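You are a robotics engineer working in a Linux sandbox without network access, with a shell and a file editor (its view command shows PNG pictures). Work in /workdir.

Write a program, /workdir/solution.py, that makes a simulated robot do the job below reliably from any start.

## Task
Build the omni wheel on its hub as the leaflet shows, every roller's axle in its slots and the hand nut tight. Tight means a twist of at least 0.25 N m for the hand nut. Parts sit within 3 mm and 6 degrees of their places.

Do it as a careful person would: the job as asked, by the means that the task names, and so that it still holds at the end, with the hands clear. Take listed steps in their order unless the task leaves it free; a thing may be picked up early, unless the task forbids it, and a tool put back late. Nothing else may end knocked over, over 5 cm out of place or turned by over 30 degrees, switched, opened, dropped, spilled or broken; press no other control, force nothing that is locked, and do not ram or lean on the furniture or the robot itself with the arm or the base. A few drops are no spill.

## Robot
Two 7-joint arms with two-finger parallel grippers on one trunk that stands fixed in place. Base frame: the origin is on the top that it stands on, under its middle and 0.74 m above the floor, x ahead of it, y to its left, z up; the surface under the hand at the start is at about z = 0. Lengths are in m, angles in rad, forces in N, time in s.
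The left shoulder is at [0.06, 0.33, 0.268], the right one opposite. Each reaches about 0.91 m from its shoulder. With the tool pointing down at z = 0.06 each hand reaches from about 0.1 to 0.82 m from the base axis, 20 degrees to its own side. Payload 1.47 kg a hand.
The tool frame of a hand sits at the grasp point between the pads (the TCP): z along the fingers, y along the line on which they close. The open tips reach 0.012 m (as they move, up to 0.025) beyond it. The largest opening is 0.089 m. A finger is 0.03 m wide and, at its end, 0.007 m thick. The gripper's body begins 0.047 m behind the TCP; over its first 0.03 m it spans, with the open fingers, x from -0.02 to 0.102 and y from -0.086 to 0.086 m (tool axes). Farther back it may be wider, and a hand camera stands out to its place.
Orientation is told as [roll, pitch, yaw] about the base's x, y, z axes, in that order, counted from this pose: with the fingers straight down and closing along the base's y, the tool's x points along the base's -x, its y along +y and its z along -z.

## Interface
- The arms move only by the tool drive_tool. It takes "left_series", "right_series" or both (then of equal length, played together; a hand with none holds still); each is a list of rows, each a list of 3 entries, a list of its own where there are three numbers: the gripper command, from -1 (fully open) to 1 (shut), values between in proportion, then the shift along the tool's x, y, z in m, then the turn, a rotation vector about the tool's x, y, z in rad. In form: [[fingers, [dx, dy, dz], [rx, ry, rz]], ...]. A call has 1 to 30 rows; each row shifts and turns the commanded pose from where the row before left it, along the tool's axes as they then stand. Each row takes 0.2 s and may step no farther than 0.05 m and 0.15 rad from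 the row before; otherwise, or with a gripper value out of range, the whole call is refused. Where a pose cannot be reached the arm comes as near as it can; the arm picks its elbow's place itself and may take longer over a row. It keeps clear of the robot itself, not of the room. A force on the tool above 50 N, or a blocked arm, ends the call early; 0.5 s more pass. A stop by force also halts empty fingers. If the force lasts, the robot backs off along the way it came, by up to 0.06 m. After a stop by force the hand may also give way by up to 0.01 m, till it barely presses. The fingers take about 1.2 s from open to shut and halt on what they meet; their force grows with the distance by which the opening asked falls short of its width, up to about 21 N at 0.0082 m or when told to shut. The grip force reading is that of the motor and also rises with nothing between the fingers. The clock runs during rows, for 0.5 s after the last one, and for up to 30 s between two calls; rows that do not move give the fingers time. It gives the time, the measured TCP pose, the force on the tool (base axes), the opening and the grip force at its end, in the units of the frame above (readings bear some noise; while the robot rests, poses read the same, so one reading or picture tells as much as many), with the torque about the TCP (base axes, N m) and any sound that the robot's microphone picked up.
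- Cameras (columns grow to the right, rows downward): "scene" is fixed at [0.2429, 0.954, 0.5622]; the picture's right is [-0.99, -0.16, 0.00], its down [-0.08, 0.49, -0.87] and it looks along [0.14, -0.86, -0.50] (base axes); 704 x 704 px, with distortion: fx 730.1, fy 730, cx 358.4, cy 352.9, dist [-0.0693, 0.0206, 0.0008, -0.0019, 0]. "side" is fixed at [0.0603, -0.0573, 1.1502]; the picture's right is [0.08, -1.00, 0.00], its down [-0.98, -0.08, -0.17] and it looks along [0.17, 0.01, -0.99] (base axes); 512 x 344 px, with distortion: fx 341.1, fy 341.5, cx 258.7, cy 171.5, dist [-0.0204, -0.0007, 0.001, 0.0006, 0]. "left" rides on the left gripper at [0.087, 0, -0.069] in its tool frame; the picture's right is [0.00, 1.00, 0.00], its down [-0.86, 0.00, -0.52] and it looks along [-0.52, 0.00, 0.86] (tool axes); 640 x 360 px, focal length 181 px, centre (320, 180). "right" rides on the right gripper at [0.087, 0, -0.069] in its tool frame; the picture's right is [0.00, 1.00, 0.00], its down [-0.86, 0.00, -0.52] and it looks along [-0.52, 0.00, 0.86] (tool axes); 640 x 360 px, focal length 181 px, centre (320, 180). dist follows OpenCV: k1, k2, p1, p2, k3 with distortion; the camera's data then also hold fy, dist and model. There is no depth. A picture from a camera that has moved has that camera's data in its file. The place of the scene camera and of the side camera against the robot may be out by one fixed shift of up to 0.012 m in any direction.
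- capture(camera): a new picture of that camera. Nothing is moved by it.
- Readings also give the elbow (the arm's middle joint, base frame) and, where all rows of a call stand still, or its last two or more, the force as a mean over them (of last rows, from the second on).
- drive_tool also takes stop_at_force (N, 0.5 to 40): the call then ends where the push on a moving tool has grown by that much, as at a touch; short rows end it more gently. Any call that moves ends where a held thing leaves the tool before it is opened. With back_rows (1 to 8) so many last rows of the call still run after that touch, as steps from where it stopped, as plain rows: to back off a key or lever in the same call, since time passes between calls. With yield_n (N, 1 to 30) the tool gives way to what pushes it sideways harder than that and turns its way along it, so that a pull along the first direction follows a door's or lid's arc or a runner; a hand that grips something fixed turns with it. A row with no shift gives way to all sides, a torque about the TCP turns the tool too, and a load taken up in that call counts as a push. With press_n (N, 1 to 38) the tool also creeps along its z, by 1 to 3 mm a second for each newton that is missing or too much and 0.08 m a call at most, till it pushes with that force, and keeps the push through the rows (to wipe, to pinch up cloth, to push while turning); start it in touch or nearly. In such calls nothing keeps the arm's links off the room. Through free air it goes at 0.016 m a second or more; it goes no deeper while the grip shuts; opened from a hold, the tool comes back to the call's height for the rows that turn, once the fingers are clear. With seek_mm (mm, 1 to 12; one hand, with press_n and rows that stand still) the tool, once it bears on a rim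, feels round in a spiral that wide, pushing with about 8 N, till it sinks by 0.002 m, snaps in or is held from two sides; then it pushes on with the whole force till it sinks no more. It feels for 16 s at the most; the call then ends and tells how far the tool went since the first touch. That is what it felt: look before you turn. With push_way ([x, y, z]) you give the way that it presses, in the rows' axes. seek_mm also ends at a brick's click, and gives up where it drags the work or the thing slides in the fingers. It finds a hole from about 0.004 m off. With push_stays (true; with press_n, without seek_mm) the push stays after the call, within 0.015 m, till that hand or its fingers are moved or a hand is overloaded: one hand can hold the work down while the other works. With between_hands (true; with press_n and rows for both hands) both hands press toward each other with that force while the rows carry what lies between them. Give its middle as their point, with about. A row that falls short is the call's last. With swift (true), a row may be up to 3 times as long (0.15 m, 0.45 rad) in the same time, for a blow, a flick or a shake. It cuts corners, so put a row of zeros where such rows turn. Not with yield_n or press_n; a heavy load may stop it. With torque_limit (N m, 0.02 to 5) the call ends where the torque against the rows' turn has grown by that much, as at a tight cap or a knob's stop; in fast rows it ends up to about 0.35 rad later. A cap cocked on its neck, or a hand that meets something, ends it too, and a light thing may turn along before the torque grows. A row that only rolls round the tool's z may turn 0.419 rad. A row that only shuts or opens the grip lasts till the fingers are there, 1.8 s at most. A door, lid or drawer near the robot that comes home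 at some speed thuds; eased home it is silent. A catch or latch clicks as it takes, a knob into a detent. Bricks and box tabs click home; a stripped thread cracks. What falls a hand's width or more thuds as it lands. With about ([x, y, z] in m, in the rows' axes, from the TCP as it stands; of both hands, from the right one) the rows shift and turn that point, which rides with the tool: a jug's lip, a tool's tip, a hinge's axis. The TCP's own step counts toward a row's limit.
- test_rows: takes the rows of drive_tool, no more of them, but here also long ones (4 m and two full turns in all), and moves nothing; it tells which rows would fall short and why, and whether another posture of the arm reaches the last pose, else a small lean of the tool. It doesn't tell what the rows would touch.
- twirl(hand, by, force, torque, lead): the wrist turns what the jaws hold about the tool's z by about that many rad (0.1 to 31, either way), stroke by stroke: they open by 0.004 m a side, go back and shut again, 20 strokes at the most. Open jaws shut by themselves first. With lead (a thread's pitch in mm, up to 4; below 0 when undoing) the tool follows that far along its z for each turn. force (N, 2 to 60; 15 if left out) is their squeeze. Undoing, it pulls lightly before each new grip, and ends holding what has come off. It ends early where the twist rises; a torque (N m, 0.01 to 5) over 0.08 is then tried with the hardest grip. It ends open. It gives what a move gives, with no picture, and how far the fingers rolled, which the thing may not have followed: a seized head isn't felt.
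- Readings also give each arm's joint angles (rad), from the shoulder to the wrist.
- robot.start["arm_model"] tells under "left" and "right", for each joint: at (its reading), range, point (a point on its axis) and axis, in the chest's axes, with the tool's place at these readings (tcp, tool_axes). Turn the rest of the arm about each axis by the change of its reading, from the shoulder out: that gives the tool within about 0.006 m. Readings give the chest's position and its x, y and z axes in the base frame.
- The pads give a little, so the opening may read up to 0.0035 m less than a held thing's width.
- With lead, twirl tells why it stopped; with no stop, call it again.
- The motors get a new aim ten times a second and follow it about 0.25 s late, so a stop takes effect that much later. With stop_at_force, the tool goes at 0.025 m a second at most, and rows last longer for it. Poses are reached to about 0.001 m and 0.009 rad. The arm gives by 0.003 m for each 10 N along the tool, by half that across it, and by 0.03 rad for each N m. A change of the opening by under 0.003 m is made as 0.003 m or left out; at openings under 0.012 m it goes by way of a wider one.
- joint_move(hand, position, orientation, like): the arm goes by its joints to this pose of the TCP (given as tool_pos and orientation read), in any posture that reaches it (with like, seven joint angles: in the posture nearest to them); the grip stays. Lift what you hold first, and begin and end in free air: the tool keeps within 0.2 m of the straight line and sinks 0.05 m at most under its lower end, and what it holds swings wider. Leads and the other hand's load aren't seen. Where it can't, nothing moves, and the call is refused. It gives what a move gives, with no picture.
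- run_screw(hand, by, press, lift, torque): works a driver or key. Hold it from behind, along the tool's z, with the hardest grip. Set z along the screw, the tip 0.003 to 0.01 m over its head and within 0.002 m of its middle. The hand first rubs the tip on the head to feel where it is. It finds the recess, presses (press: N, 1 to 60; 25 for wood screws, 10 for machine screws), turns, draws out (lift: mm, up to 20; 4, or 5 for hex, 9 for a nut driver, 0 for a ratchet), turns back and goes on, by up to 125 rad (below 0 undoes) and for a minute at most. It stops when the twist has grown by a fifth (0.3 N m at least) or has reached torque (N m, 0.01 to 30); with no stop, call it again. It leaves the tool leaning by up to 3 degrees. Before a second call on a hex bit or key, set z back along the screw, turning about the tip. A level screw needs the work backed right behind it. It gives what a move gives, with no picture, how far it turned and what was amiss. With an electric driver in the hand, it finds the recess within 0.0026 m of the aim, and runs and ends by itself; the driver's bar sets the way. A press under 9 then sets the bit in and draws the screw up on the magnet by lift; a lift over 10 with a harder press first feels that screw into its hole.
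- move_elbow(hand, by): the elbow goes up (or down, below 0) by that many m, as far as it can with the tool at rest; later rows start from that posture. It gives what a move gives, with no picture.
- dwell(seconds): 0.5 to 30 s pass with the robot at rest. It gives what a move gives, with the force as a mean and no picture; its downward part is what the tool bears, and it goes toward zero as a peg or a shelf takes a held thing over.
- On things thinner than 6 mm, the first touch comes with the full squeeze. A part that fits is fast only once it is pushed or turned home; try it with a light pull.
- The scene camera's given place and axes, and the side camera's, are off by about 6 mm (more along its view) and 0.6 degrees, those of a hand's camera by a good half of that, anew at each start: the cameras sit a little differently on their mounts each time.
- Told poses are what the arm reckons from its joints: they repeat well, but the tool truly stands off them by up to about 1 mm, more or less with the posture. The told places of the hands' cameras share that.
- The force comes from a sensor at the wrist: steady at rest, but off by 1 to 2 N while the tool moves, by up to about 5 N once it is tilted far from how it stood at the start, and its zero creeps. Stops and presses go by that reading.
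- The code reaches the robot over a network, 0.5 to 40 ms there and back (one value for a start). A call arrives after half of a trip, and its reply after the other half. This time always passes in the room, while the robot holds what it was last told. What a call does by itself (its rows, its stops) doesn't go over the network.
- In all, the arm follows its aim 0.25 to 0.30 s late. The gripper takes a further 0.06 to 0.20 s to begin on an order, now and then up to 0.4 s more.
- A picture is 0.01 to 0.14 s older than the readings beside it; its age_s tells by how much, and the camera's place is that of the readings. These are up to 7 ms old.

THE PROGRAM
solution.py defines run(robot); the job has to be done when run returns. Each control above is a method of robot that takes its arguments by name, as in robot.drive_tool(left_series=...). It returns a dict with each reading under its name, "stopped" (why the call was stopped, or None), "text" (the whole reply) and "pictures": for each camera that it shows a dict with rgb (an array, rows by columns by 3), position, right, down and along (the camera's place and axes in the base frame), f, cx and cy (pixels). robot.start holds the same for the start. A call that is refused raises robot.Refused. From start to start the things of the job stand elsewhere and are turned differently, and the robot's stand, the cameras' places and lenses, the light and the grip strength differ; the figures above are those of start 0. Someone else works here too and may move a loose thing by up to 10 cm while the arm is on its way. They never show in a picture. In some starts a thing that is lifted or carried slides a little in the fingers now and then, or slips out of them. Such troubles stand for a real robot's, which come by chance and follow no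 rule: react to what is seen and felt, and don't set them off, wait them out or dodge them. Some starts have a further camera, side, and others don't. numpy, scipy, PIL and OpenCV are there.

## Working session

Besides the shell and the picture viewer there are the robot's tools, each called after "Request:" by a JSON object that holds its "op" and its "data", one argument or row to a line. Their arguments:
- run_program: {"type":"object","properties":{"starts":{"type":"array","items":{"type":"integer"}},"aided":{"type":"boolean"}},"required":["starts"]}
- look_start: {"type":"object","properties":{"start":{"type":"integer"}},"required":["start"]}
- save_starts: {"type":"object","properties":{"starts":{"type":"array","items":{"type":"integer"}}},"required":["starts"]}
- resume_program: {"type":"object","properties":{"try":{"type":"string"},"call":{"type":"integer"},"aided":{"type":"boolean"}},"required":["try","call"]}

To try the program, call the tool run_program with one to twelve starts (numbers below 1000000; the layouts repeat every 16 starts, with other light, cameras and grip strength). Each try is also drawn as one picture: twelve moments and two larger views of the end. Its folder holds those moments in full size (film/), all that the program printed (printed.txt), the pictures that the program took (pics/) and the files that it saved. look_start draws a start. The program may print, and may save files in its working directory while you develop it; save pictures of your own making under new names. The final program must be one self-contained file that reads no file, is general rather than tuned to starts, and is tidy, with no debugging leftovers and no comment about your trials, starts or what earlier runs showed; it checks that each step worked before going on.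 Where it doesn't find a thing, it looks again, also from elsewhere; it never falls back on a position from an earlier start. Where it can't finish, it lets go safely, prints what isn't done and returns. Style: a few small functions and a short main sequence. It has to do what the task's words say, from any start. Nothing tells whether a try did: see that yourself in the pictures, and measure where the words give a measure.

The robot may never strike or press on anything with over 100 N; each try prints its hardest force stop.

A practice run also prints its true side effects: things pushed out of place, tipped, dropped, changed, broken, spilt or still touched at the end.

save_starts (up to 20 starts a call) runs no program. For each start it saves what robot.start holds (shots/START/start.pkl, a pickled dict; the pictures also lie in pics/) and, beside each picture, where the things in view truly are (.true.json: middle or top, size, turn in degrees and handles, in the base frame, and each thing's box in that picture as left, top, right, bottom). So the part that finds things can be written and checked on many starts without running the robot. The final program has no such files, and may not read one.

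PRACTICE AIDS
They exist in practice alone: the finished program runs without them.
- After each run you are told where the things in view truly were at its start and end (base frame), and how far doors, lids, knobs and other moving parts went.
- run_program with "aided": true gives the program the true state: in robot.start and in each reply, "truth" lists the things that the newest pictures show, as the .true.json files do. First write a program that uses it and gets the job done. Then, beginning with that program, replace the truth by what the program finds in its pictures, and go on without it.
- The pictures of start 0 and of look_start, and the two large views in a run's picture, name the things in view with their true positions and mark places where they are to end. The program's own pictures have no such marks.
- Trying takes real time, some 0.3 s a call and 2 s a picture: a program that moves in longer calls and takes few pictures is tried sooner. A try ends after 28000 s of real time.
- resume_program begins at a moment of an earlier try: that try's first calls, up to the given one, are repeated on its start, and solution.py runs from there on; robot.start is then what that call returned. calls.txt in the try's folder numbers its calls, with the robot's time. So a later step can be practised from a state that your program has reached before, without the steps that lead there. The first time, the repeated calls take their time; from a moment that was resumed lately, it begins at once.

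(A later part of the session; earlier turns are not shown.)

```bash
cd /workdir && python3 -c "
import json,pickle
for s in range(16):
    d=pickle.load(open(f'shots/{s}/start.pkl','rb'))
    print('=====',s,d['left_tool_pos'],d['right_tool_pos'],d['chest position'],list(d['pictures']), d['pictures']['scene']['position'], d['pictures']['scene']['rgb'].shape)
    seen={}
    for c in ['scene','side','left','right']:
        for t in json.load(open(f'shots/{s}/pics/000_{c}.true.json'))['things']:
            seen[(t['name'],tuple(t['centre']))]=t
    for k,t in sorted(seen.items()):
        print('  ',t['name'],t['centre'],t['size'],t['yaw'],t['tilt'],t['foot_top_z'],{a:b for a,b in t.items() if a not in ('name','centre','size','yaw','tilt','foot_top_z','box')} or '')
"
```

```text
===== 0 [0.5271, 0.0813, 0.3627] [0.3394, -0.3147, 0.3641] [0.0002, 0.0, 0.268] ['scene', 'right', 'left', 'side'] [0.2429 0.954  0.5622] (704, 704, 3)
   double spider [0.493, 0.187, 0.013] [0.121, 0.121, 0.026] -102.0 0 [0.0, 0.026] 
   hand nut [0.573, -0.225, 0.009] [0.039, 0.034, 0.018] 71.0 0 [0.0, 0.018] 
   lower spider [0.248, 0.155, 0.005] [0.111, 0.111, 0.009] -129.0 0 [0.0, 0.009] 
   thick washer [0.442, 0.036, 0.005] [0.036, 0.036, 0.009] 97.0 0 [0.0, 0.009] 
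   top spider [0.447, 0.426, 0.008] [0.121, 0.121, 0.015] 20.0 0 [0.0, 0.015] 
   wheel hub [0.295, 0.0, 0.062] [0.05, 0.05, 0.083] -90.0 0 [0.02, 0.103] 
   wheel leaflet [0.687, 0.069, 0.133] [0.42, 0.193, 0.265] -91.0 0 [0.0, 0.265] 
   wheel roller [0.129, -0.211, 0.014] [0.029, 0.058, 0.029] -94.0 0 [0.0, 0.029] 
   wheel roller [0.156, -0.087, 0.014] [0.029, 0.058, 0.029] -47.0 0 [0.0, 0.029] 
   wheel roller [0.22, 0.012, 0.014] [0.029, 0.058, 0.029] -13.0 0 [0.0, 0.029] 
   wheel roller [0.267, -0.105, 0.014] [0.029, 0.058, 0.029] 104.0 0 [0.0, 0.029] 
   wheel roller [0.368, -0.371, 0.014] [0.029, 0.058, 0.029] 8.0 0 [0.0, 0.029] 
   wheel roller [0.484, -0.055, 0.014] [0.029, 0.058, 0.029] -101.0 0 [0.0, 0.029] 
   wheel roller [0.496, -0.132, 0.014] [0.029, 0.058, 0.029] 104.0 0 [0.0, 0.029] 
   wheel roller [0.56, -0.302, 0.014] [0.029, 0.058, 0.029] -79.0 0 [0.0, 0.029] 
===== 1 [0.3863, -0.0648, 0.324] [0.3756, -0.4232, 0.3395] [0.0001, 0.0, 0.2679] ['scene', 'right', 'left', 'side'] [-0.106  -1.0181  0.4391] (704, 704, 3)
   double spider [0.435, -0.002, 0.013] [0.121, 0.121, 0.026] -55.0 0 [0.0, 0.026] 
   hand nut [0.449, -0.208, 0.009] [0.039, 0.034, 0.018] 116.0 0 [0.0, 0.018] 
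   lower spider [0.137, -0.046, 0.005] [0.111, 0.111, 0.009] 56.0 0 [0.0, 0.009] 
   tennis ball [0.178, 0.149, 0.037] [0.066, 0.066, 0.066] 63.0 0 [0.004, 0.07] 
   thick washer [0.541, -0.256, 0.005] [0.036, 0.036, 0.009] -179.0 0 [0.0, 0.009] 
   top spider [0.398, 0.209, 0.008] [0.121, 0.121, 0.015] -32.0 0 [0.0, 0.015] 
   wheel hub [0.295, -0.15, 0.062] [0.05, 0.05, 0.083] -90.0 0 [0.02, 0.103] 
   wheel leaflet [0.7, -0.11, 0.133] [0.42, 0.193, 0.265] -91.0 0 [0.0, 0.265] 
   wheel roller [0.19, -0.346, 0.014] [0.029, 0.058, 0.029] 21.0 0 [0.0, 0.029] 
   wheel roller [0.209, -0.18, 0.014] [0.029, 0.058, 0.029] 168.0 0 [0.0, 0.029] 
   wheel roller [0.211, -0.264, 0.014] [0.029, 0.058, 0.029] 49.0 0 [0.0, 0.029] 
   wheel roller [0.305, -0.33, 0.018] [0.029, 0.058, 0.029] -118.0 0 [0.004, 0.033] 
   wheel roller [0.322, -0.614, 0.014] [0.029, 0.058, 0.029] -32.0 0 [0.0, 0.029] 
   wheel roller [0.379, -0.258, 0.016] [0.029, 0.058, 0.029] -163.0 12 [-0.004, 0.035] 
   wheel roller [0.476, -0.454, 0.014] [0.029, 0.058, 0.029] -1.0 0 [0.0, 0.029] 
   wheel roller [0.532, -0.381, 0.014] [0.029, 0.058, 0.029] 7.0 0 [0.0, 0.029] 
===== 2 [0.4167, 0.2021, 0.3207] [0.3549, -0.1649, 0.339] [-0.0, -0.0, 0.2681] ['scene', 'right', 'left', 'side'] [0.5336 0.8832 0.4612] (704, 704, 3)
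   double spider [0.414, 0.159, 0.013] [0.121, 0.121, 0.026] -99.0 0 [0.0, 0.026] 
   hand nut [0.551, 0.199, 0.009] [0.039, 0.034, 0.018] -36.0 0 [0.0, 0.018] 
   lower spider [0.128, 0.158, 0.005] [0.111, 0.111, 0.009] 141.0 0 [0.0, 0.009] 
   small green dish [0.289, 0.367, 0.01] [0.095, 0.095, 0.02] -68.0 0 [0.0, 0.02] 
   tennis ball [0.289, 0.367, 0.037] [0.066, 0.066, 0.066] 112.0 0 [0.004, 0.07] 
   thick washer [0.42, 0.034, 0.005] [0.036, 0.036, 0.009] 166.0 0 [0.0, 0.009] 
   top spider [0.439, 0.414, 0.008] [0.121, 0.121, 0.015] -99.0 0 [0.0, 0.015] 
   wheel hub [0.295, 0.05, 0.062] [0.05, 0.05, 0.083] -90.0 0 [0.02, 0.103] 
   wheel roller [0.114, -0.229, 0.014] [0.029, 0.058, 0.029] 125.0 0 [0.0, 0.029] 
   wheel roller [0.195, -0.11, 0.014] [0.029, 0.058, 0.029] 55.0 0 [0.0, 0.029] 
   wheel roller [0.239, -0.037, 0.014] [0.029, 0.058, 0.029] 120.0 0 [0.0, 0.029] 
   wheel roller [0.246, -0.379, 0.014] [0.029, 0.058, 0.029] -122.0 0 [0.0, 0.029] 
   wheel roller [0.352, -0.02, 0.014] [0.029, 0.058, 0.029] -82.0 0 [0.0, 0.029] 
   wheel roller [0.4, -0.283, 0.018] [0.029, 0.058, 0.029] 171.0 0 [0.004, 0.033] 
   wheel roller [0.543, -0.255, 0.014] [0.029, 0.058, 0.029] -99.0 0 [0.0, 0.029] 
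   wheel roller [0.561, -0.052, 0.014] [0.029, 0.058, 0.029] -157.0 0 [0.0, 0.029] 
===== 3 [0.3418, 0.4466, 0.377] [0.3893, 0.0451, 0.3216] [0.0, -0.0, 0.2678] ['scene', 'right', 'left', 'side'] [0.1757 1.094  0.4808] (704, 704, 3)
   double spider [0.435, 0.358, 0.013] [0.121, 0.121, 0.026] -7.0 0 [0.0, 0.026] 
   hand nut [0.215, 0.129, 0.009] [0.039, 0.034, 0.018] 108.0 0 [0.0, 0.018] 
   lower spider [0.284, 0.453, 0.005] [0.111, 0.111, 0.009] -78.0 0 [0.0, 0.009] 
   small green dish [0.13, 0.523, 0.01] [0.095, 0.095, 0.02] -54.0 0 [0.0, 0.02] 
   tennis ball [0.13, 0.523, 0.037] [0.066, 0.066, 0.066] 126.0 0 [0.004, 0.07] 
   thick washer [0.523, 0.238, 0.005] [0.036, 0.036, 0.009] 83.0 0 [0.0, 0.009] 
   top spider [0.48, 0.563, 0.008] [0.121, 0.121, 0.015] -4.0 0 [0.0, 0.015] 
   wheel hub [0.295, 0.25, 0.062] [0.05, 0.05, 0.083] -90.0 0 [0.02, 0.103] 
   wheel roller [0.132, 0.078, 0.014] [0.029, 0.058, 0.029] 34.0 0 [0.0, 0.029] 
   wheel roller [0.144, 0.212, 0.014] [0.029, 0.058, 0.029] -137.0 0 [0.0, 0.029] 
   wheel roller [0.165, 0.324, 0.014] [0.029, 0.058, 0.029] 6.0 0 [0.0, 0.029] 
   wheel roller [0.237, -0.15, 0.014] [0.029, 0.058, 0.029] 64.0 0 [0.0, 0.029] 
   wheel roller [0.311, 0.151, 0.014] [0.029, 0.058, 0.029] 109.0 0 [0.0, 0.029] 
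   wheel roller [0.432, 0.239, 0.014] [0.029, 0.058, 0.029] 34.0 0 [0.0, 0.029] 
   wheel roller [0.541, 0.076, 0.014] [0.029, 0.058, 0.029] -36.0 0 [0.0, 0.029] 
   wheel roller [0.545, -0.027, 0.014] [0.029, 0.058, 0.029] -5.0 0 [0.0, 0.029] 
===== 4 [0.3599, 0.1543, 0.358] [0.3444, -0.1873, 0.3378] [-0.0001, -0.0001, 0.2681] ['scene', 'right', 'left', 'side'] [0.5662 1.0629 0.3673] (704, 704, 3)
   double spider [0.383, 0.226, 0.013] [0.121, 0.121, 0.026] -20.0 0 [0.0, 0.026] 
   hand nut [0.453, 0.01, 0.009] [0.039, 0.034, 0.018] 26.0 0 [0.0, 0.018] 
   lower spider [0.182, 0.184, 0.005] [0.111, 0.111, 0.009] -142.0 0 [0.0, 0.009] 
   tennis ball [0.188, 0.378, 0.037] [0.066, 0.066, 0.066] 66.0 0 [0.004, 0.07] 
   thick washer [0.116, 0.017, 0.005] [0.036, 0.036, 0.009] 91.0 0 [0.0, 0.009] 
   top spider [0.371, 0.491, 0.008] [0.121, 0.121, 0.015] -145.0 0 [0.0, 0.015] 
   wheel hub [0.245, 0.05, 0.062] [0.05, 0.05, 0.083] -90.0 0 [0.02, 0.103] 
   wheel leaflet [0.631, 0.061, 0.133] [0.42, 0.193, 0.265] -89.0 0 [0.0, 0.265] 
   wheel roller [0.061, 0.094, 0.014] [0.029, 0.058, 0.029] 31.0 0 [0.0, 0.029] 
   wheel roller [0.071, -0.076, 0.014] [0.029, 0.058, 0.029] 73.0 0 [0.0, 0.029] 
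   wheel roller [0.197, -0.274, 0.014] [0.029, 0.058, 0.029] 63.0 0 [0.0, 0.029] 
   wheel roller [0.321, -0.046, 0.014] [0.029, 0.058, 0.029] -129.0 90 [0.0, 0.029] 
   wheel roller [0.357, -0.272, 0.022] [0.029, 0.058, 0.029] 116.0 0 [0.008, 0.037] 
   wheel roller [0.368, 0.073, 0.014] [0.029, 0.058, 0.029] -161.0 0 [0.0, 0.029] 
   wheel roller [0.369, -0.06, 0.016] [0.029, 0.058, 0.029] -3.0 13 [-0.005, 0.036] 
   wheel roller [0.496, -0.294, 0.014] [0.029, 0.058, 0.029] 51.0 0 [0.0, 0.029] 
===== 5 [0.4424, 0.1379, 0.285] [0.3643, -0.1436, 0.3347] [-0.0001, 0.0, 0.2681] ['scene', 'right', 'left', 'side'] [ 0.2371 -0.9031  0.3914] (704, 704, 3)
   double spider [0.445, 0.164, 0.013] [0.121, 0.121, 0.026] -175.0 0 [0.0, 0.026] 
   hand nut [0.505, -0.065, 0.009] [0.039, 0.034, 0.018] -23.0 0 [0.0, 0.018] 
   lower spider [0.213, 0.176, 0.005] [0.111, 0.111, 0.009] 145.0 0 [0.0, 0.009] 
   tennis ball [0.255, 0.336, 0.037] [0.066, 0.066, 0.066] 93.0 0 [0.004, 0.07] 
   thick washer [0.502, -0.258, 0.005] [0.036, 0.036, 0.009] 121.0 0 [0.0, 0.009] 
   top spider [0.433, 0.332, 0.008] [0.121, 0.121, 0.015] 144.0 0 [0.0, 0.015] 
   wheel hub [0.295, 0.05, 0.062] [0.05, 0.05, 0.083] -90.0 0 [0.02, 0.103] 
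   wheel leaflet [0.678, 0.065, 0.133] [0.42, 0.193, 0.265] -91.0 0 [0.0, 0.265] 
   wheel roller [0.177, -0.268, 0.014] [0.029, 0.058, 0.029] -172.0 0 [0.0, 0.029] 
   wheel roller [0.198, -0.06, 0.014] [0.029, 0.058, 0.029] -136.0 0 [0.0, 0.029] 
   wheel roller [0.28, -0.377, 0.014] [0.029, 0.058, 0.029] -166.0 0 [0.0, 0.029] 
   wheel roller [0.363, -0.183, 0.018] [0.029, 0.058, 0.029] 174.0 0 [0.004, 0.033] 
   wheel roller [0.396, 0.051, 0.014] [0.029, 0.058, 0.029] 173.0 0 [0.0, 0.029] 
   wheel roller [0.461, -0.177, 0.015] [0.029, 0.058, 0.029] -90.0 4 [-0.002, 0.031] 
   wheel roller [0.464, -0.365, 0.014] [0.029, 0.058, 0.029] -60.0 0 [0.0, 0.029] 
   wheel roller [0.466, 0.048, 0.014] [0.029, 0.058, 0.029] -139.0 0 [0.0, 0.029] 
===== 6 [0.3774, 0.1065, 0.3169] [0.3596, -0.1558, 0.338] [0.0, 0.0, 0.268] ['scene', 'right', 'left', 'side'] [ 0.5622 -1.0534  0.4271] (704, 704, 3)
   double spider [0.411, 0.277, 0.013] [0.121, 0.121, 0.026] -165.0 0 [0.0, 0.026] 
   hand nut [0.254, 0.019, 0.009] [0.039, 0.034, 0.018] -61.0 0 [0.0, 0.018] 
   lower spider [0.059, 0.147, 0.005] [0.111, 0.111, 0.009] 43.0 0 [0.0, 0.009] 
   thick washer [0.357, 0.162, 0.005] [0.036, 0.036, 0.009] -7.0 0 [0.0, 0.009] 
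   top spider [0.372, 0.509, 0.008] [0.121, 0.121, 0.015] 164.0 0 [0.0, 0.015] 
   wheel hub [0.245, 0.1, 0.062] [0.05, 0.05, 0.083] -90.0 0 [0.02, 0.103] 
   wheel leaflet [0.648, 0.142, 0.133] [0.42, 0.193, 0.265] -86.0 0 [0.0, 0.265] 
   wheel roller [0.152, 0.031, 0.014] [0.029, 0.058, 0.029] -96.0 0 [0.0, 0.029] 
   wheel roller [0.175, -0.034, 0.014] [0.029, 0.058, 0.029] -6.0 0 [0.0, 0.029] 
   wheel roller [0.263, -0.267, 0.015] [0.029, 0.058, 0.029] -32.0 3 [-0.001, 0.031] 
   wheel roller [0.303, -0.134, 0.018] [0.029, 0.058, 0.029] 77.0 0 [0.004, 0.033] 
   wheel roller [0.357, 0.039, 0.014] [0.029, 0.058, 0.029] 138.0 0 [0.0, 0.029] 
   wheel roller [0.447, -0.121, 0.014] [0.029, 0.058, 0.029] 71.0 0 [0.0, 0.029] 
   wheel roller [0.467, 0.133, 0.014] [0.029, 0.058, 0.029] -153.0 0 [0.0, 0.029] 
   wheel roller [0.488, -0.013, 0.014] [0.029, 0.058, 0.029] -37.0 0 [0.0, 0.029] 
===== 7 [0.3845, 0.0742, 0.3445] [0.375, -0.27, 0.2981] [0.0, 0.0, 0.2679] ['scene', 'right', 'left', 'side'] [ 0.1195 -0.842   0.4736] (704, 704, 3)
   double spider [0.383, 0.219, 0.013] [0.121, 0.121, 0.026] -84.0 0 [0.0, 0.026] 
   hand nut [0.499, 0.027, 0.009] [0.039, 0.034, 0.018] 86.0 0 [0.0, 0.018] 
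   lower spider [0.222, 0.222, 0.005] [0.111, 0.111, 0.009] 69.0 0 [0.0, 0.009] 
   thick washer [0.559, -0.219, 0.005] [0.036, 0.036, 0.009] 6.0 0 [0.0, 0.009] 
   top spider [0.523, 0.445, 0.008] [0.121, 0.121, 0.015] 70.0 0 [0.0, 0.015] 
   wheel hub [0.295, 0.05, 0.062] [0.05, 0.05, 0.083] -90.0 0 [0.02, 0.103] 
   wheel leaflet [0.69, 0.088, 0.133] [0.42, 0.193, 0.265] -91.0 0 [0.0, 0.265] 
   wheel roller [0.145, -0.154, 0.014] [0.029, 0.058, 0.029] 172.0 0 [0.0, 0.029] 
   wheel roller [0.151, 0.002, 0.014] [0.029, 0.058, 0.029] -45.0 0 [0.0, 0.029] 
   wheel roller [0.179, -0.244, 0.014] [0.029, 0.058, 0.029] 129.0 0 [0.0, 0.029] 
   wheel roller [0.405, -0.306, 0.017] [0.029, 0.058, 0.029] -166.0 18 [-0.006, 0.04] 
   wheel roller [0.418, -0.371, 0.014] [0.029, 0.058, 0.029] -76.0 0 [0.0, 0.029] 
   wheel roller [0.426, 0.052, 0.014] [0.029, 0.058, 0.029] -25.0 0 [0.0, 0.029] 
   wheel roller [0.537, -0.118, 0.014] [0.029, 0.058, 0.029] -94.0 0 [0.0, 0.029] 
   wheel roller [0.562, -0.302, 0.014] [0.029, 0.058, 0.029] 48.0 0 [0.0, 0.029] 
===== 8 [0.398, 0.2356, 0.2938] [0.3758, -0.1109, 0.3035] [0.0002, 0.0001, 0.2681] ['scene', 'right', 'left', 'side'] [ 0.089  -0.771   0.5593] (704, 704, 3)
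   double spider [0.432, 0.307, 0.013] [0.121, 0.121, 0.026] -84.0 0 [0.0, 0.026] 
   hand nut [0.465, -0.156, 0.009] [0.039, 0.034, 0.018] -75.0 0 [0.0, 0.018] 
   lower spider [0.409, 0.147, 0.005] [0.111, 0.111, 0.009] -10.0 0 [0.0, 0.009] 
   tennis ball [0.219, 0.381, 0.037] [0.066, 0.066, 0.066] 61.0 0 [0.004, 0.07] 
   thick washer [0.098, -0.053, 0.005] [0.036, 0.036, 0.009] -28.0 0 [0.0, 0.009] 
   top spider [0.438, 0.47, 0.008] [0.121, 0.121, 0.015] 5.0 0 [0.0, 0.015] 
   wheel hub [0.245, 0.1, 0.062] [0.05, 0.05, 0.083] -90.0 0 [0.02, 0.103] 
   wheel leaflet [0.638, 0.047, 0.133] [0.42, 0.193, 0.265] -85.0 0 [0.0, 0.265] 
   wheel roller [0.186, -0.041, 0.014] [0.029, 0.058, 0.029] -99.0 0 [0.0, 0.029] 
   wheel roller [0.229, -0.265, 0.014] [0.029, 0.058, 0.029] -133.0 0 [0.0, 0.029] 
   wheel roller [0.242, -0.352, 0.014] [0.029, 0.058, 0.029] -156.0 0 [0.0, 0.029] 
   wheel roller [0.287, 0.265, 0.014] [0.029, 0.058, 0.029] 53.0 0 [0.0, 0.029] 
   wheel roller [0.344, -0.32, 0.014] [0.029, 0.058, 0.029] -144.0 0 [0.0, 0.029] 
   wheel roller [0.375, 0.029, 0.014] [0.029, 0.058, 0.029] 127.0 0 [0.0, 0.029] 
   wheel roller [0.402, 0.098, 0.015] [0.029, 0.058, 0.029] 98.0 11 [-0.004, 0.035] 
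   wheel roller [0.452, -0.22, 0.014] [0.029, 0.058, 0.029] 91.0 0 [0.0, 0.029] 
===== 9 [0.5275, 0.082, 0.3629] [0.4588, -0.3964, 0.3199] [-0.0, 0.0001, 0.268] ['scene', 'right', 'left', 'side'] [0.1087 1.006  0.3873] (704, 704, 3)
   double spider [0.417, 0.243, 0.013] [0.121, 0.121, 0.026] -59.0 0 [0.0, 0.026] 
   hand nut [0.306, -0.38, 0.009] [0.039, 0.034, 0.018] -47.0 0 [0.0, 0.018] 
   lower spider [0.24, 0.16, 0.005] [0.111, 0.111, 0.009] 3.0 0 [0.0, 0.009] 
   thick washer [0.19, 0.046, 0.005] [0.036, 0.036, 0.009] 132.0 0 [0.0, 0.009] 
   top spider [0.416, 0.475, 0.008] [0.121, 0.121, 0.015] -160.0 0 [0.0, 0.015] 
   wheel hub [0.295, 0.05, 0.062] [0.05, 0.05, 0.083] -90.0 0 [0.02, 0.103] 
   wheel leaflet [0.698, 0.023, 0.133] [0.42, 0.193, 0.265] -89.0 0 [0.0, 0.265] 
   wheel roller [0.142, -0.253, 0.014] [0.029, 0.058, 0.029] -147.0 0 [0.0, 0.029] 
   wheel roller [0.143, -0.052, 0.014] [0.029, 0.058, 0.029] -41.0 0 [0.0, 0.029] 
   wheel roller [0.254, -0.048, 0.014] [0.029, 0.058, 0.029] -135.0 0 [0.0, 0.029] 
   wheel roller [0.433, 0.022, 0.014] [0.029, 0.058, 0.029] 55.0 0 [0.0, 0.029] 
   wheel roller [0.479, 0.107, 0.014] [0.029, 0.058, 0.029] 98.0 0 [0.0, 0.029] 
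   wheel roller [0.544, 0.034, 0.014] [0.029, 0.058, 0.029] 92.0 0 [0.0, 0.029] 
   wheel roller [0.545, -0.151, 0.014] [0.029, 0.058, 0.029] -132.0 0 [0.0, 0.029] 
   wheel roller [0.555, -0.241, 0.014] [0.029, 0.058, 0.029] 102.0 0 [0.0, 0.029] 
===== 10 [0.3839, 0.0775, 0.3302] [0.3268, -0.2163, 0.3819] [-0.0001, 0.0001, 0.268] ['scene', 'right', 'left', 'side'] [ 0.125  -0.88    0.3821] (704, 704, 3)
   double spider [0.443, 0.123, 0.013] [0.121, 0.121, 0.026] -103.0 0 [0.0, 0.026] 
   hand nut [0.52, -0.017, 0.009] [0.039, 0.034, 0.018] 36.0 0 [0.0, 0.018] 
   lower spider [0.192, 0.171, 0.005] [0.111, 0.111, 0.009] -100.0 0 [0.0, 0.009] 
   thick washer [0.314, 0.131, 0.005] [0.036, 0.036, 0.009] -84.0 0 [0.0, 0.009] 
   top spider [0.412, 0.411, 0.008] [0.121, 0.121, 0.015] 161.0 0 [0.0, 0.015] 
   wheel hub [0.295, 0.05, 0.062] [0.05, 0.05, 0.083] -90.0 0 [0.02, 0.103] 
   wheel leaflet [0.696, 0.049, 0.133] [0.42, 0.193, 0.265] -89.0 0 [0.0, 0.265] 
   wheel roller [0.145, -0.193, 0.014] [0.029, 0.058, 0.029] 29.0 0 [0.0, 0.029] 
   wheel roller [0.17, 0.012, 0.014] [0.029, 0.058, 0.029] -58.0 0 [0.0, 0.029] 
   wheel roller [0.218, -0.128, 0.014] [0.029, 0.058, 0.029] 77.0 0 [0.0, 0.029] 
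   wheel roller [0.231, -0.056, 0.014] [0.029, 0.058, 0.029] 99.0 0 [0.0, 0.029] 
   wheel roller [0.314, -0.353, 0.014] [0.029, 0.058, 0.029] -150.0 0 [0.0, 0.029] 
   wheel roller [0.408, -0.4, 0.014] [0.029, 0.058, 0.029] -82.0 0 [0.0, 0.029] 
   wheel roller [0.444, 0.0, 0.014] [0.029, 0.058, 0.029] -92.0 0 [0.0, 0.029] 
   wheel roller [0.544, -0.181, 0.014] [0.029, 0.058, 0.029] 153.0 0 [0.0, 0.029] 
===== 11 [0.4905, -0.0179, 0.2993] [0.3446, -0.4187, 0.3357] [-0.0001, -0.0001, 0.268] ['scene', 'right', 'left', 'side'] [ 0.6447 -0.8787  0.5044] (704, 704, 3)
   double spider [0.454, 0.126, 0.013] [0.121, 0.121, 0.026] 67.0 0 [0.0, 0.026] 
   hand nut [0.498, -0.31, 0.009] [0.039, 0.034, 0.018] -103.0 0 [0.0, 0.018] 
   lower spider [0.17, 0.048, 0.005] [0.111, 0.111, 0.009] -116.0 0 [0.0, 0.009] 
   thick washer [0.511, -0.038, 0.005] [0.036, 0.036, 0.009] -127.0 0 [0.0, 0.009] 
   top spider [0.504, 0.328, 0.008] [0.121, 0.121, 0.015] 103.0 0 [0.0, 0.015] 
   wheel hub [0.295, -0.05, 0.062] [0.05, 0.05, 0.083] -90.0 0 [0.02, 0.103] 
   wheel leaflet [0.687, -0.108, 0.133] [0.42, 0.193, 0.265] -85.0 0 [0.0, 0.265] 
   wheel roller [0.154, -0.09, 0.014] [0.029, 0.058, 0.029] 120.0 0 [0.0, 0.029] 
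   wheel roller [0.163, -0.03, 0.014] [0.029, 0.058, 0.029] -101.0 60 [-0.005, 0.034] 
   wheel roller [0.172, -0.234, 0.014] [0.029, 0.058, 0.029] -90.0 0 [0.0, 0.029] 
   wheel roller [0.227, -0.475, 0.014] [0.029, 0.058, 0.029] 9.0 0 [0.0, 0.029] 
   wheel roller [0.383, -0.126, 0.015] [0.029, 0.058, 0.029] -64.0 172 [-0.001, 0.031] 
   wheel roller [0.413, -0.013, 0.014] [0.029, 0.058, 0.029] 161.0 0 [0.0, 0.029] 
   wheel roller [0.431, -0.457, 0.014] [0.029, 0.058, 0.029] -85.0 0 [0.0, 0.029] 
   wheel roller [0.471, -0.167, 0.014] [0.029, 0.058, 0.029] -12.0 0 [0.0, 0.029] 
===== 12 [0.3841, 0.258, 0.3293] [0.4546, -0.0863, 0.276] [0.0, 0.0001, 0.2679] ['scene', 'right', 'left', 'side'] [ 0.5361 -0.7     0.4802] (704, 704, 3)
   double spider [0.414, 0.319, 0.013] [0.121, 0.121, 0.026] -86.0 0 [0.0, 0.026] 
   hand nut [0.433, 0.161, 0.009] [0.039, 0.034, 0.018] 68.0 0 [0.0, 0.018] 
   lower spider [0.123, 0.188, 0.005] [0.111, 0.111, 0.009] 122.0 0 [0.0, 0.009] 
   tennis ball [0.159, 0.446, 0.037] [0.066, 0.066, 0.066] 92.0 0 [0.004, 0.07] 
   thick washer [0.5, 0.14, 0.005] [0.036, 0.036, 0.009] -88.0 0 [0.0, 0.009] 
   top spider [0.455, 0.492, 0.008] [0.121, 0.121, 0.015] 123.0 0 [0.0, 0.015] 
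   wheel hub [0.295, 0.15, 0.062] [0.05, 0.05, 0.083] -90.0 0 [0.02, 0.103] 
   wheel leaflet [0.703, 0.191, 0.133] [0.42, 0.193, 0.265] -92.0 0 [0.0, 0.265] 
   wheel roller [0.237, -0.278, 0.014] [0.029, 0.058, 0.029] 1.0 0 [0.0, 0.029] 
   wheel roller [0.238, 0.036, 0.014] [0.029, 0.058, 0.029] 89.0 0 [0.0, 0.029] 
   wheel roller [0.293, 0.278, 0.014] [0.029, 0.058, 0.029] 62.0 0 [0.0, 0.029] 
   wheel roller [0.439, 0.072, 0.014] [0.029, 0.058, 0.029] 48.0 0 [0.0, 0.029] 
   wheel roller [0.492, -0.167, 0.014] [0.029, 0.058, 0.029] 58.0 0 [0.0, 0.029] 
   wheel roller [0.502, -0.043, 0.014] [0.029, 0.058, 0.029] -131.0 0 [0.0, 0.029] 
   wheel roller [0.536, 0.054, 0.014] [0.029, 0.058, 0.029] 153.0 0 [0.0, 0.029] 
   wheel roller [0.58, -0.117, 0.014] [0.029, 0.058, 0.029] 124.0 0 [0.0, 0.029] 
===== 13 [0.3885, 0.0456, 0.2933] [0.3399, -0.1942, 0.3564] [0.0001, 0.0001, 0.2681] ['scene', 'right', 'left', 'side'] [ 0.6199 -0.9049  0.444 ] (704, 704, 3)
   double spider [0.485, 0.089, 0.013] [0.121, 0.121, 0.026] -148.0 0 [0.0, 0.026] 
   hand nut [0.286, 0.16, 0.009] [0.039, 0.034, 0.018] -7.0 0 [0.0, 0.018] 
   lower spider [0.151, 0.147, 0.005] [0.111, 0.111, 0.009] 24.0 0 [0.0, 0.009] 
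   tennis ball [0.215, 0.289, 0.037] [0.066, 0.066, 0.066] 97.0 0 [0.004, 0.07] 
   thick washer [0.206, -0.029, 0.005] [0.036, 0.036, 0.009] 80.0 0 [0.0, 0.009] 
   top spider [0.409, 0.285, 0.008] [0.121, 0.121, 0.015] 88.0 0 [0.0, 0.015] 
   wheel hub [0.295, -0.05, 0.062] [0.05, 0.05, 0.083] -90.0 0 [0.02, 0.103] 
   wheel leaflet [0.695, -0.022, 0.133] [0.42, 0.193, 0.265] -87.0 0 [0.0, 0.265] 
   wheel roller [0.165, -0.154, 0.014] [0.029, 0.058, 0.029] -30.0 0 [0.0, 0.029] 
   wheel roller [0.233, -0.15, 0.014] [0.029, 0.058, 0.029] 171.0 0 [0.0, 0.029] 
   wheel roller [0.269, -0.287, 0.015] [0.029, 0.058, 0.029] -80.0 3 [-0.001, 0.031] 
   wheel roller [0.3, -0.512, 0.014] [0.029, 0.058, 0.029] 122.0 0 [0.0, 0.029] 
   wheel roller [0.337, 0.074, 0.014] [0.029, 0.058, 0.029] -4.0 0 [0.0, 0.029] 
   wheel roller [0.346, -0.285, 0.018] [0.029, 0.058, 0.029] 104.0 0 [0.004, 0.033] 
   wheel roller [0.425, -0.06, 0.014] [0.029, 0.058, 0.029] -32.0 0 [0.0, 0.029] 
   wheel roller [0.509, -0.303, 0.014] [0.029, 0.058, 0.029] 82.0 0 [0.0, 0.029] 
===== 14 [0.3601, 0.1541, 0.3486] [0.3721, -0.1233, 0.3766] [0.0001, -0.0001, 0.2678] ['scene', 'right', 'left', 'side'] [ 0.096  -0.7864  0.3898] (704, 704, 3)
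   double spider [0.459, 0.248, 0.013] [0.121, 0.121, 0.026] -103.0 0 [0.0, 0.026] 
   hand nut [0.393, 0.054, 0.009] [0.039, 0.034, 0.018] 154.0 0 [0.0, 0.018] 
   lower spider [0.284, 0.244, 0.005] [0.111, 0.111, 0.009] 16.0 0 [0.0, 0.009] 
   thick washer [0.502, 0.037, 0.005] [0.036, 0.036, 0.009] 101.0 0 [0.0, 0.009] 
   top spider [0.455, 0.441, 0.008] [0.121, 0.121, 0.015] -36.0 0 [0.0, 0.015] 
   wheel hub [0.295, 0.1, 0.062] [0.05, 0.05, 0.083] -90.0 0 [0.02, 0.103] 
   wheel leaflet [0.676, 0.063, 0.133] [0.42, 0.193, 0.265] -88.0 0 [0.0, 0.265] 
   wheel roller [0.123, -0.229, 0.014] [0.029, 0.058, 0.029] -5.0 0 [0.0, 0.029] 
   wheel roller [0.156, 0.088, 0.014] [0.029, 0.058, 0.029] -95.0 0 [0.0, 0.029] 
   wheel roller [0.223, -0.112, 0.014] [0.029, 0.058, 0.029] -71.0 0 [0.0, 0.029] 
   wheel roller [0.29, -0.007, 0.015] [0.029, 0.058, 0.029] -19.0 9 [-0.003, 0.033] 
   wheel roller [0.363, -0.022, 0.018] [0.029, 0.058, 0.029] 77.0 0 [0.004, 0.033] 
   wheel roller [0.463, -0.21, 0.014] [0.029, 0.058, 0.029] -10.0 0 [0.0, 0.029] 
   wheel roller [0.474, 0.114, 0.014] [0.029, 0.058, 0.029] 162.0 0 [0.0, 0.029] 
   wheel roller [0.505, -0.078, 0.014] [0.029, 0.058, 0.029] 103.0 0 [0.0, 0.029] 
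===== 15 [0.376, 0.1093, 0.3763] [0.3505, -0.1745, 0.3831] [-0.0001, -0.0, 0.2679] ['scene', 'right', 'left', 'side'] [ 0.1548 -0.8527  0.4025] (704, 704, 3)
   double spider [0.428, 0.239, 0.013] [0.121, 0.121, 0.026] 159.0 0 [0.0, 0.026] 
   hand nut [0.384, 0.081, 0.009] [0.039, 0.034, 0.018] -114.0 0 [0.0, 0.018] 
   lower spider [0.153, 0.195, 0.005] [0.111, 0.111, 0.009] -142.0 0 [0.0, 0.009] 
   thick washer [0.554, 0.096, 0.005] [0.036, 0.036, 0.009] 120.0 0 [0.0, 0.009] 
   top spider [0.405, 0.42, 0.008] [0.121, 0.121, 0.015] 148.0 0 [0.0, 0.015] 
   wheel hub [0.295, 0.05, 0.062] [0.05, 0.05, 0.083] -90.0 0 [0.02, 0.103] 
   wheel leaflet [0.703, 0.068, 0.133] [0.42, 0.193, 0.265] -91.0 0 [0.0, 0.265] 
   wheel roller [0.119, -0.091, 0.014] [0.029, 0.058, 0.029] -140.0 0 [0.0, 0.029] 
   wheel roller [0.179, -0.007, 0.014] [0.029, 0.058, 0.029] 84.0 0 [0.0, 0.029] 
   wheel roller [0.202, -0.222, 0.014] [0.029, 0.058, 0.029] 156.0 0 [0.0, 0.029] 
   wheel roller [0.295, -0.377, 0.014] [0.029, 0.058, 0.029] -48.0 0 [0.0, 0.029] 
   wheel roller [0.314, -0.125, 0.018] [0.029, 0.058, 0.029] -72.0 0 [0.004, 0.033] 
   wheel roller [0.368, -0.023, 0.014] [0.029, 0.058, 0.029] 19.0 0 [0.0, 0.029] 
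   wheel roller [0.448, -0.049, 0.014] [0.029, 0.058, 0.029] 15.0 0 [0.0, 0.029] 
   wheel roller [0.567, -0.236, 0.014] [0.029, 0.058, 0.029] 130.0 0 [0.0, 0.029] 
```

```bash
cd /workdir && mkdir -p v && python3 -c "
import cv2,numpy as np
for g in range(4):
    ims=[cv2.resize(cv2.imread(f'shots/{s}/pics/000_scene.png'),(704,704)) for s in range(4*g,4*g+4)]
    cv2.imwrite(f'v/scene{g}.png',np.vstack([np.hstack(ims[:2]),np.hstack(ims[2:])]))
ims=[cv2.resize(cv2.imread(f'shots/{s}/pics/000_side.png'),(512,344)) for s in range(16)]
cv2.imwrite('v/side.png',np.vstack([np.hstack(ims[4*i:4*i+4]) for i in range(4)]))
"
```

```text
(no output)
```

View /workdir/v/scene0.png

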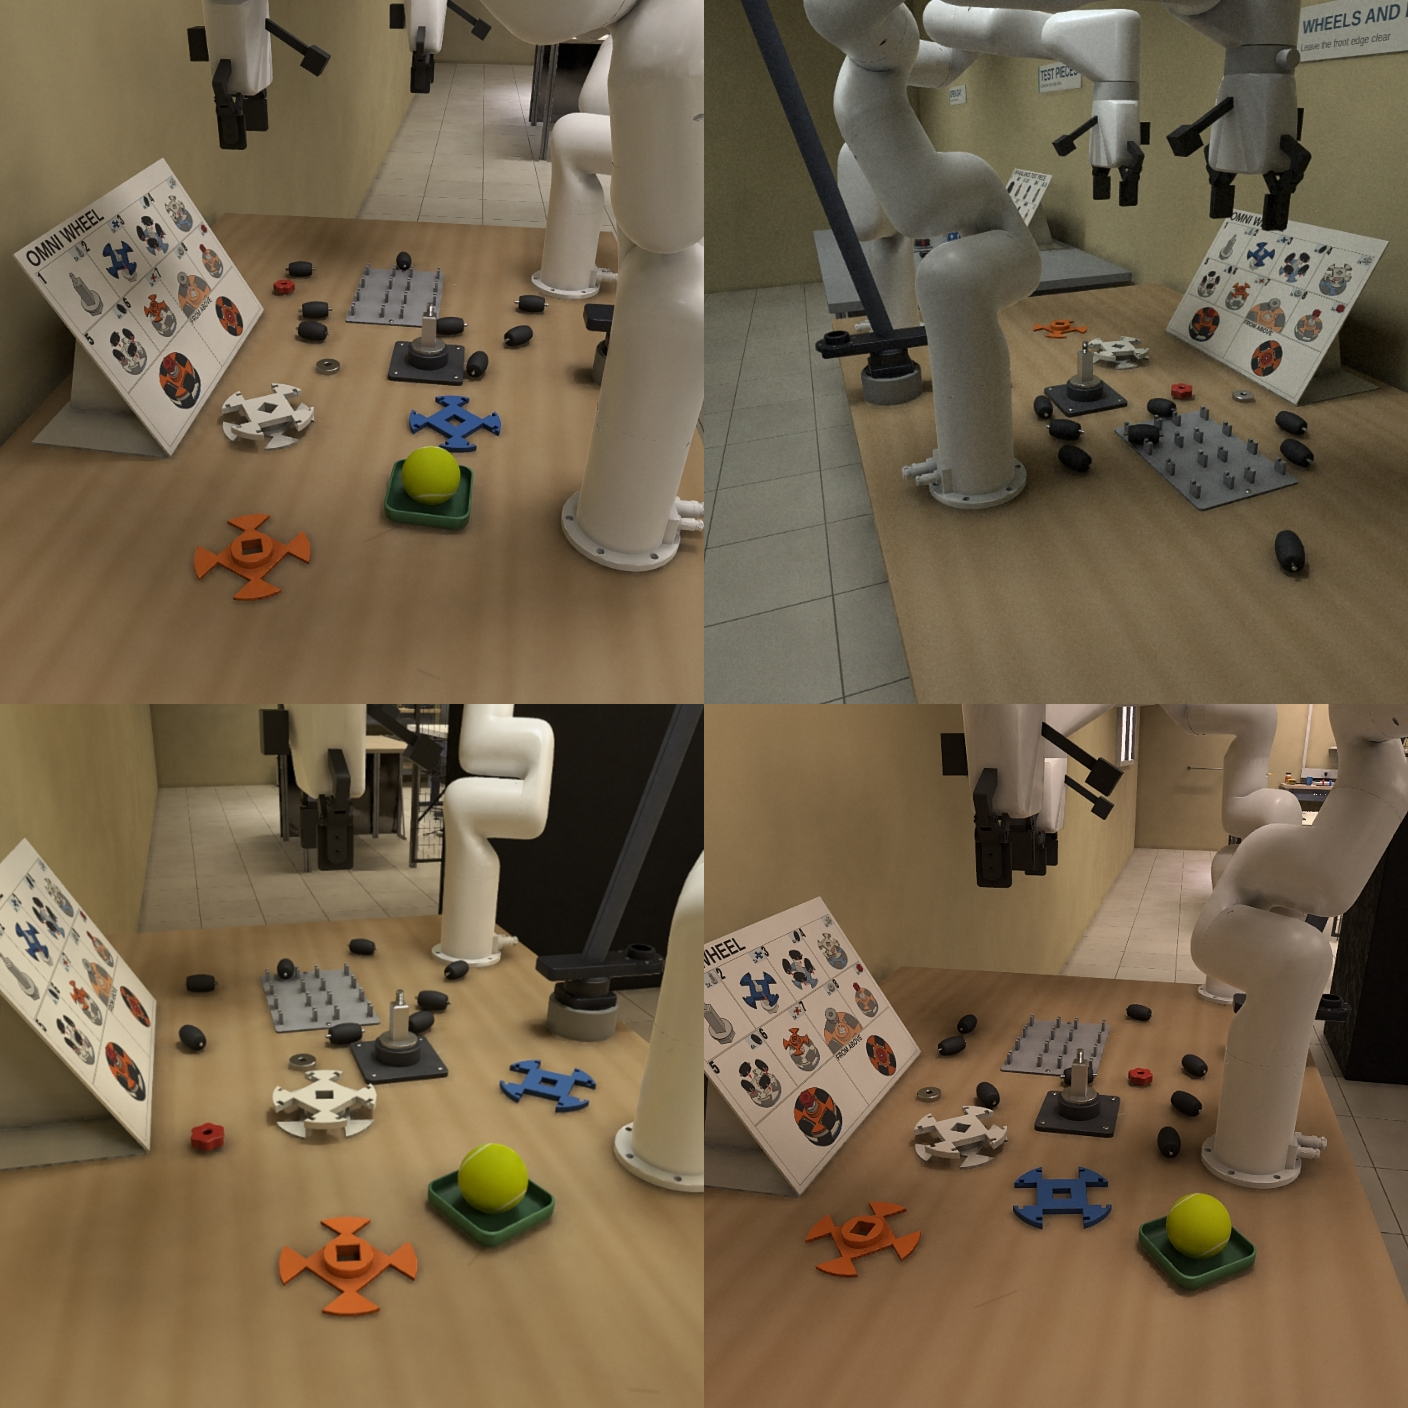

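View /workdir/v/side.png

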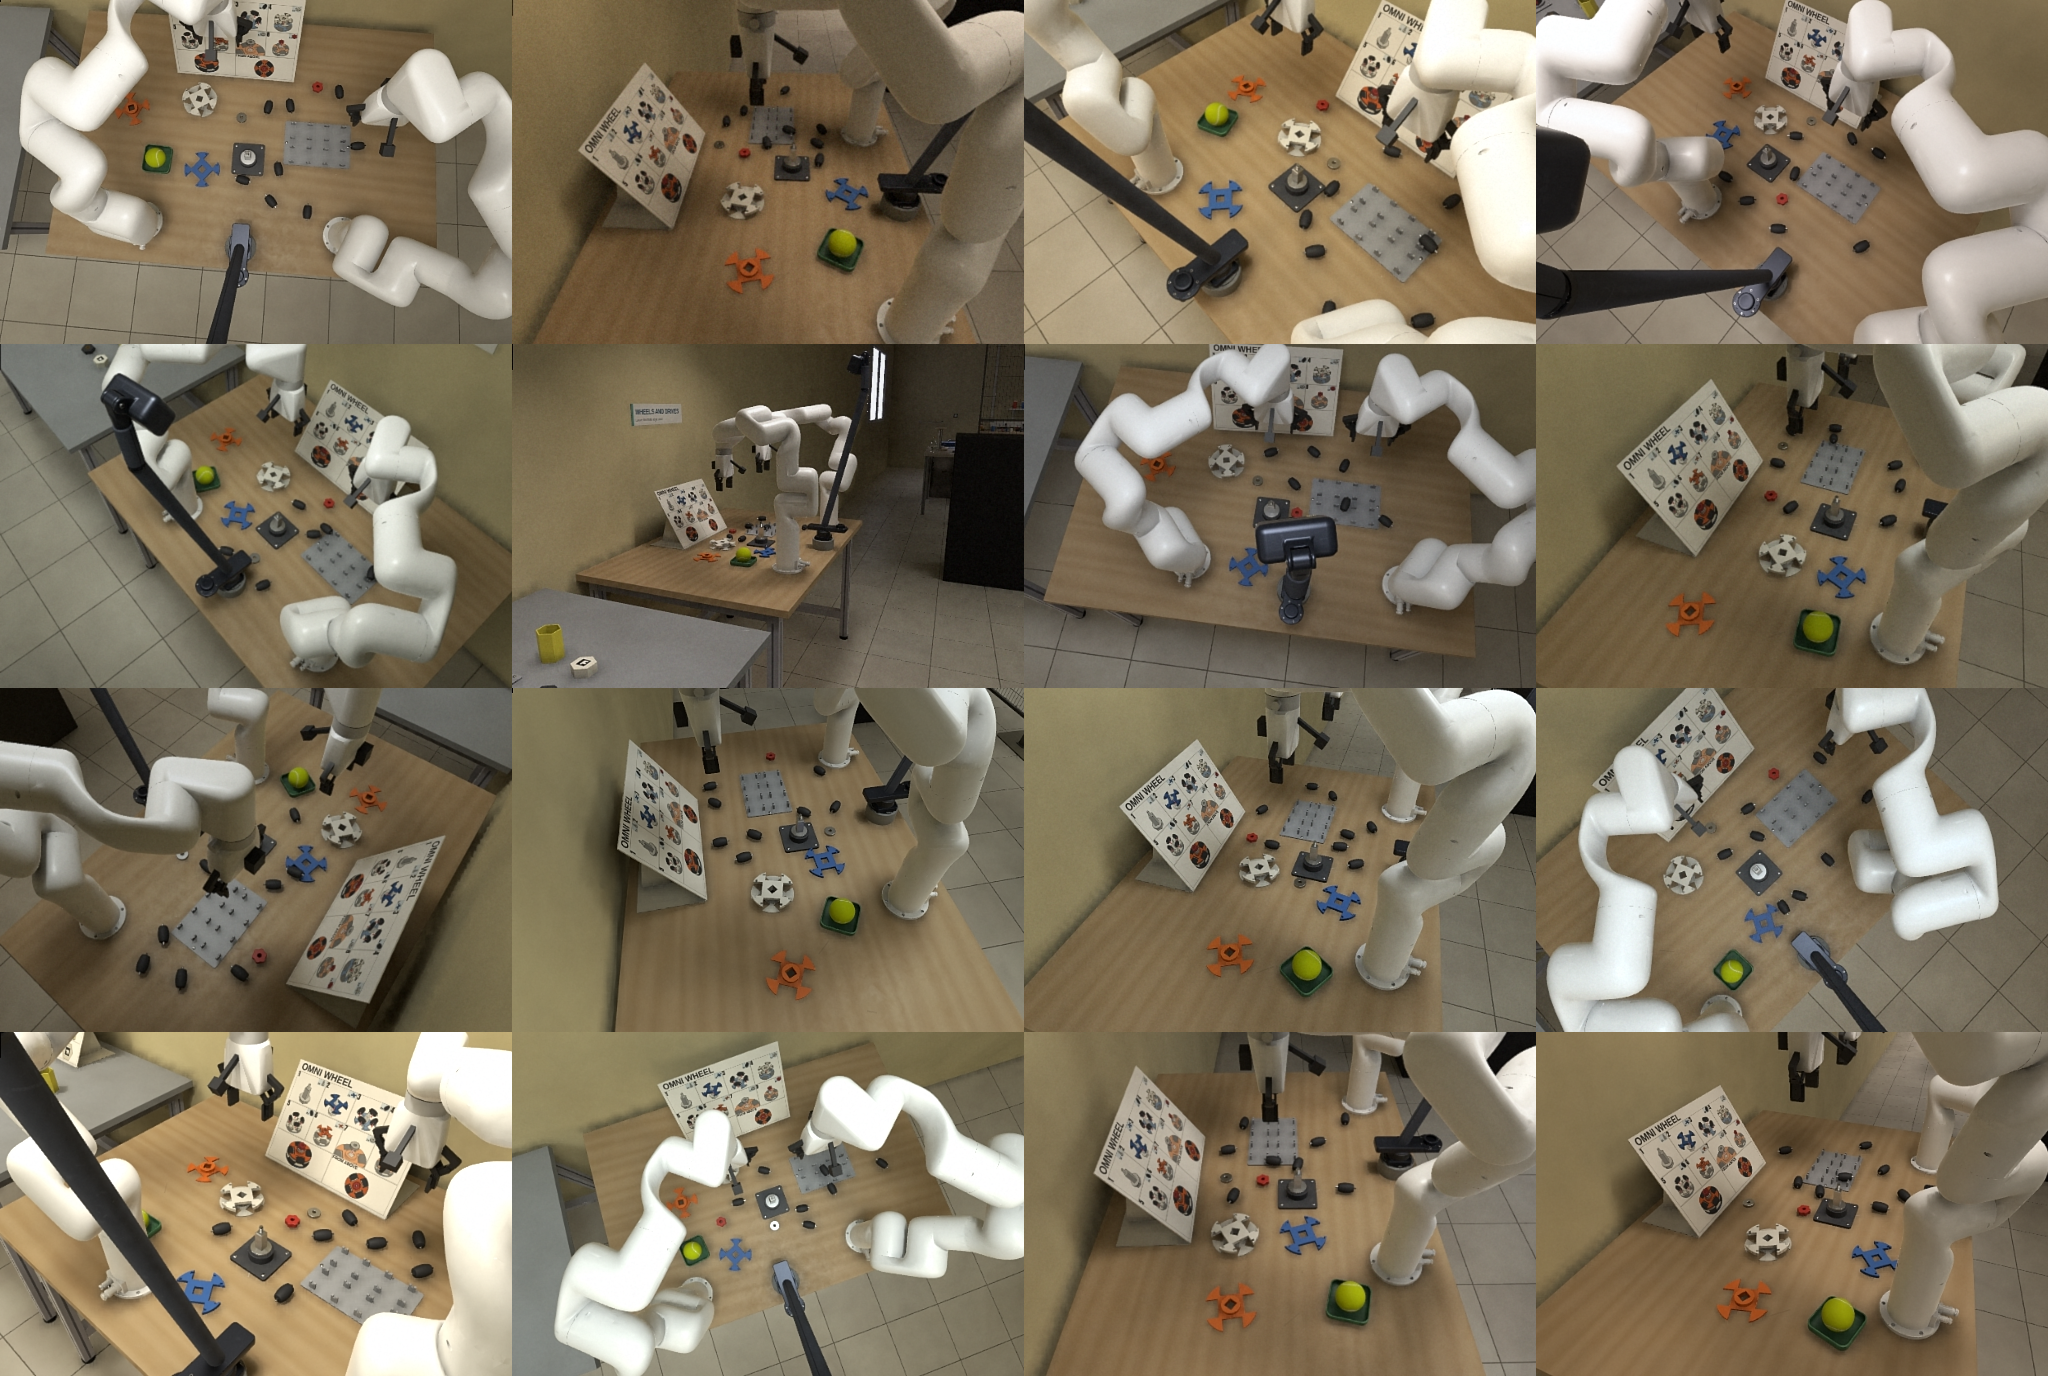

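Request:
{"op": "look_start", "data": {
  "start": 4
}}

```text
time: 0.0
left_tool_pos: [0.3599, 0.1543, 0.358]
left_orientation: [0.0, 0.0, 0.0]
left_force: [0.0, 0.0, 0.0]
left_ft_torque: [0.0, 0.0, 0.0]
left_grip_width: 0.0888
left_grasp_force: 0.1
left_joint angles: [1.066, -0.485, -0.401, 2.084, -0.183, 1.51, -2.423]
left_elbow: [0.033, 0.422, 0.5499]
right_tool_pos: [0.3444, -0.1873, 0.3378]
right_orientation: [-0.002, -0.002, 0.0]
right_force: [0.0, 0.0, 0.0]
right_ft_torque: [0.0, 0.0, 0.0]
right_grip_width: 0.0888
right_grasp_force: 0.0
right_joint angles: [1.054, -0.614, -0.421, 2.22, -0.239, 1.496, -2.419]
right_elbow: [0.0149, -0.4531, 0.5349]
chest position: [-0.0001, -0.0001, 0.2681]
chest axes: [[1.0, 0.0, 0.0], [0.0, 1.0, 0.0], [0.0, 0.0, 1.0]]
pictures: runs/002_start4/pics/000_scene.png, runs/002_start4/pics/000_right.png, runs/002_start4/pics/000_left.png, runs/002_start4/pics/000_side.png
```

```bash
cd /workdir && python3 -c "
import cv2,numpy as np
ims=[cv2.imread(f'shots/{s}/pics/000_left.png')[::-1,::-1] for s in range(16)]
cv2.imwrite('v/left.png',np.vstack([np.hstack(ims[3*i:3*i+3]) for i in range(4)]))
"
```

```text
(no output)
```

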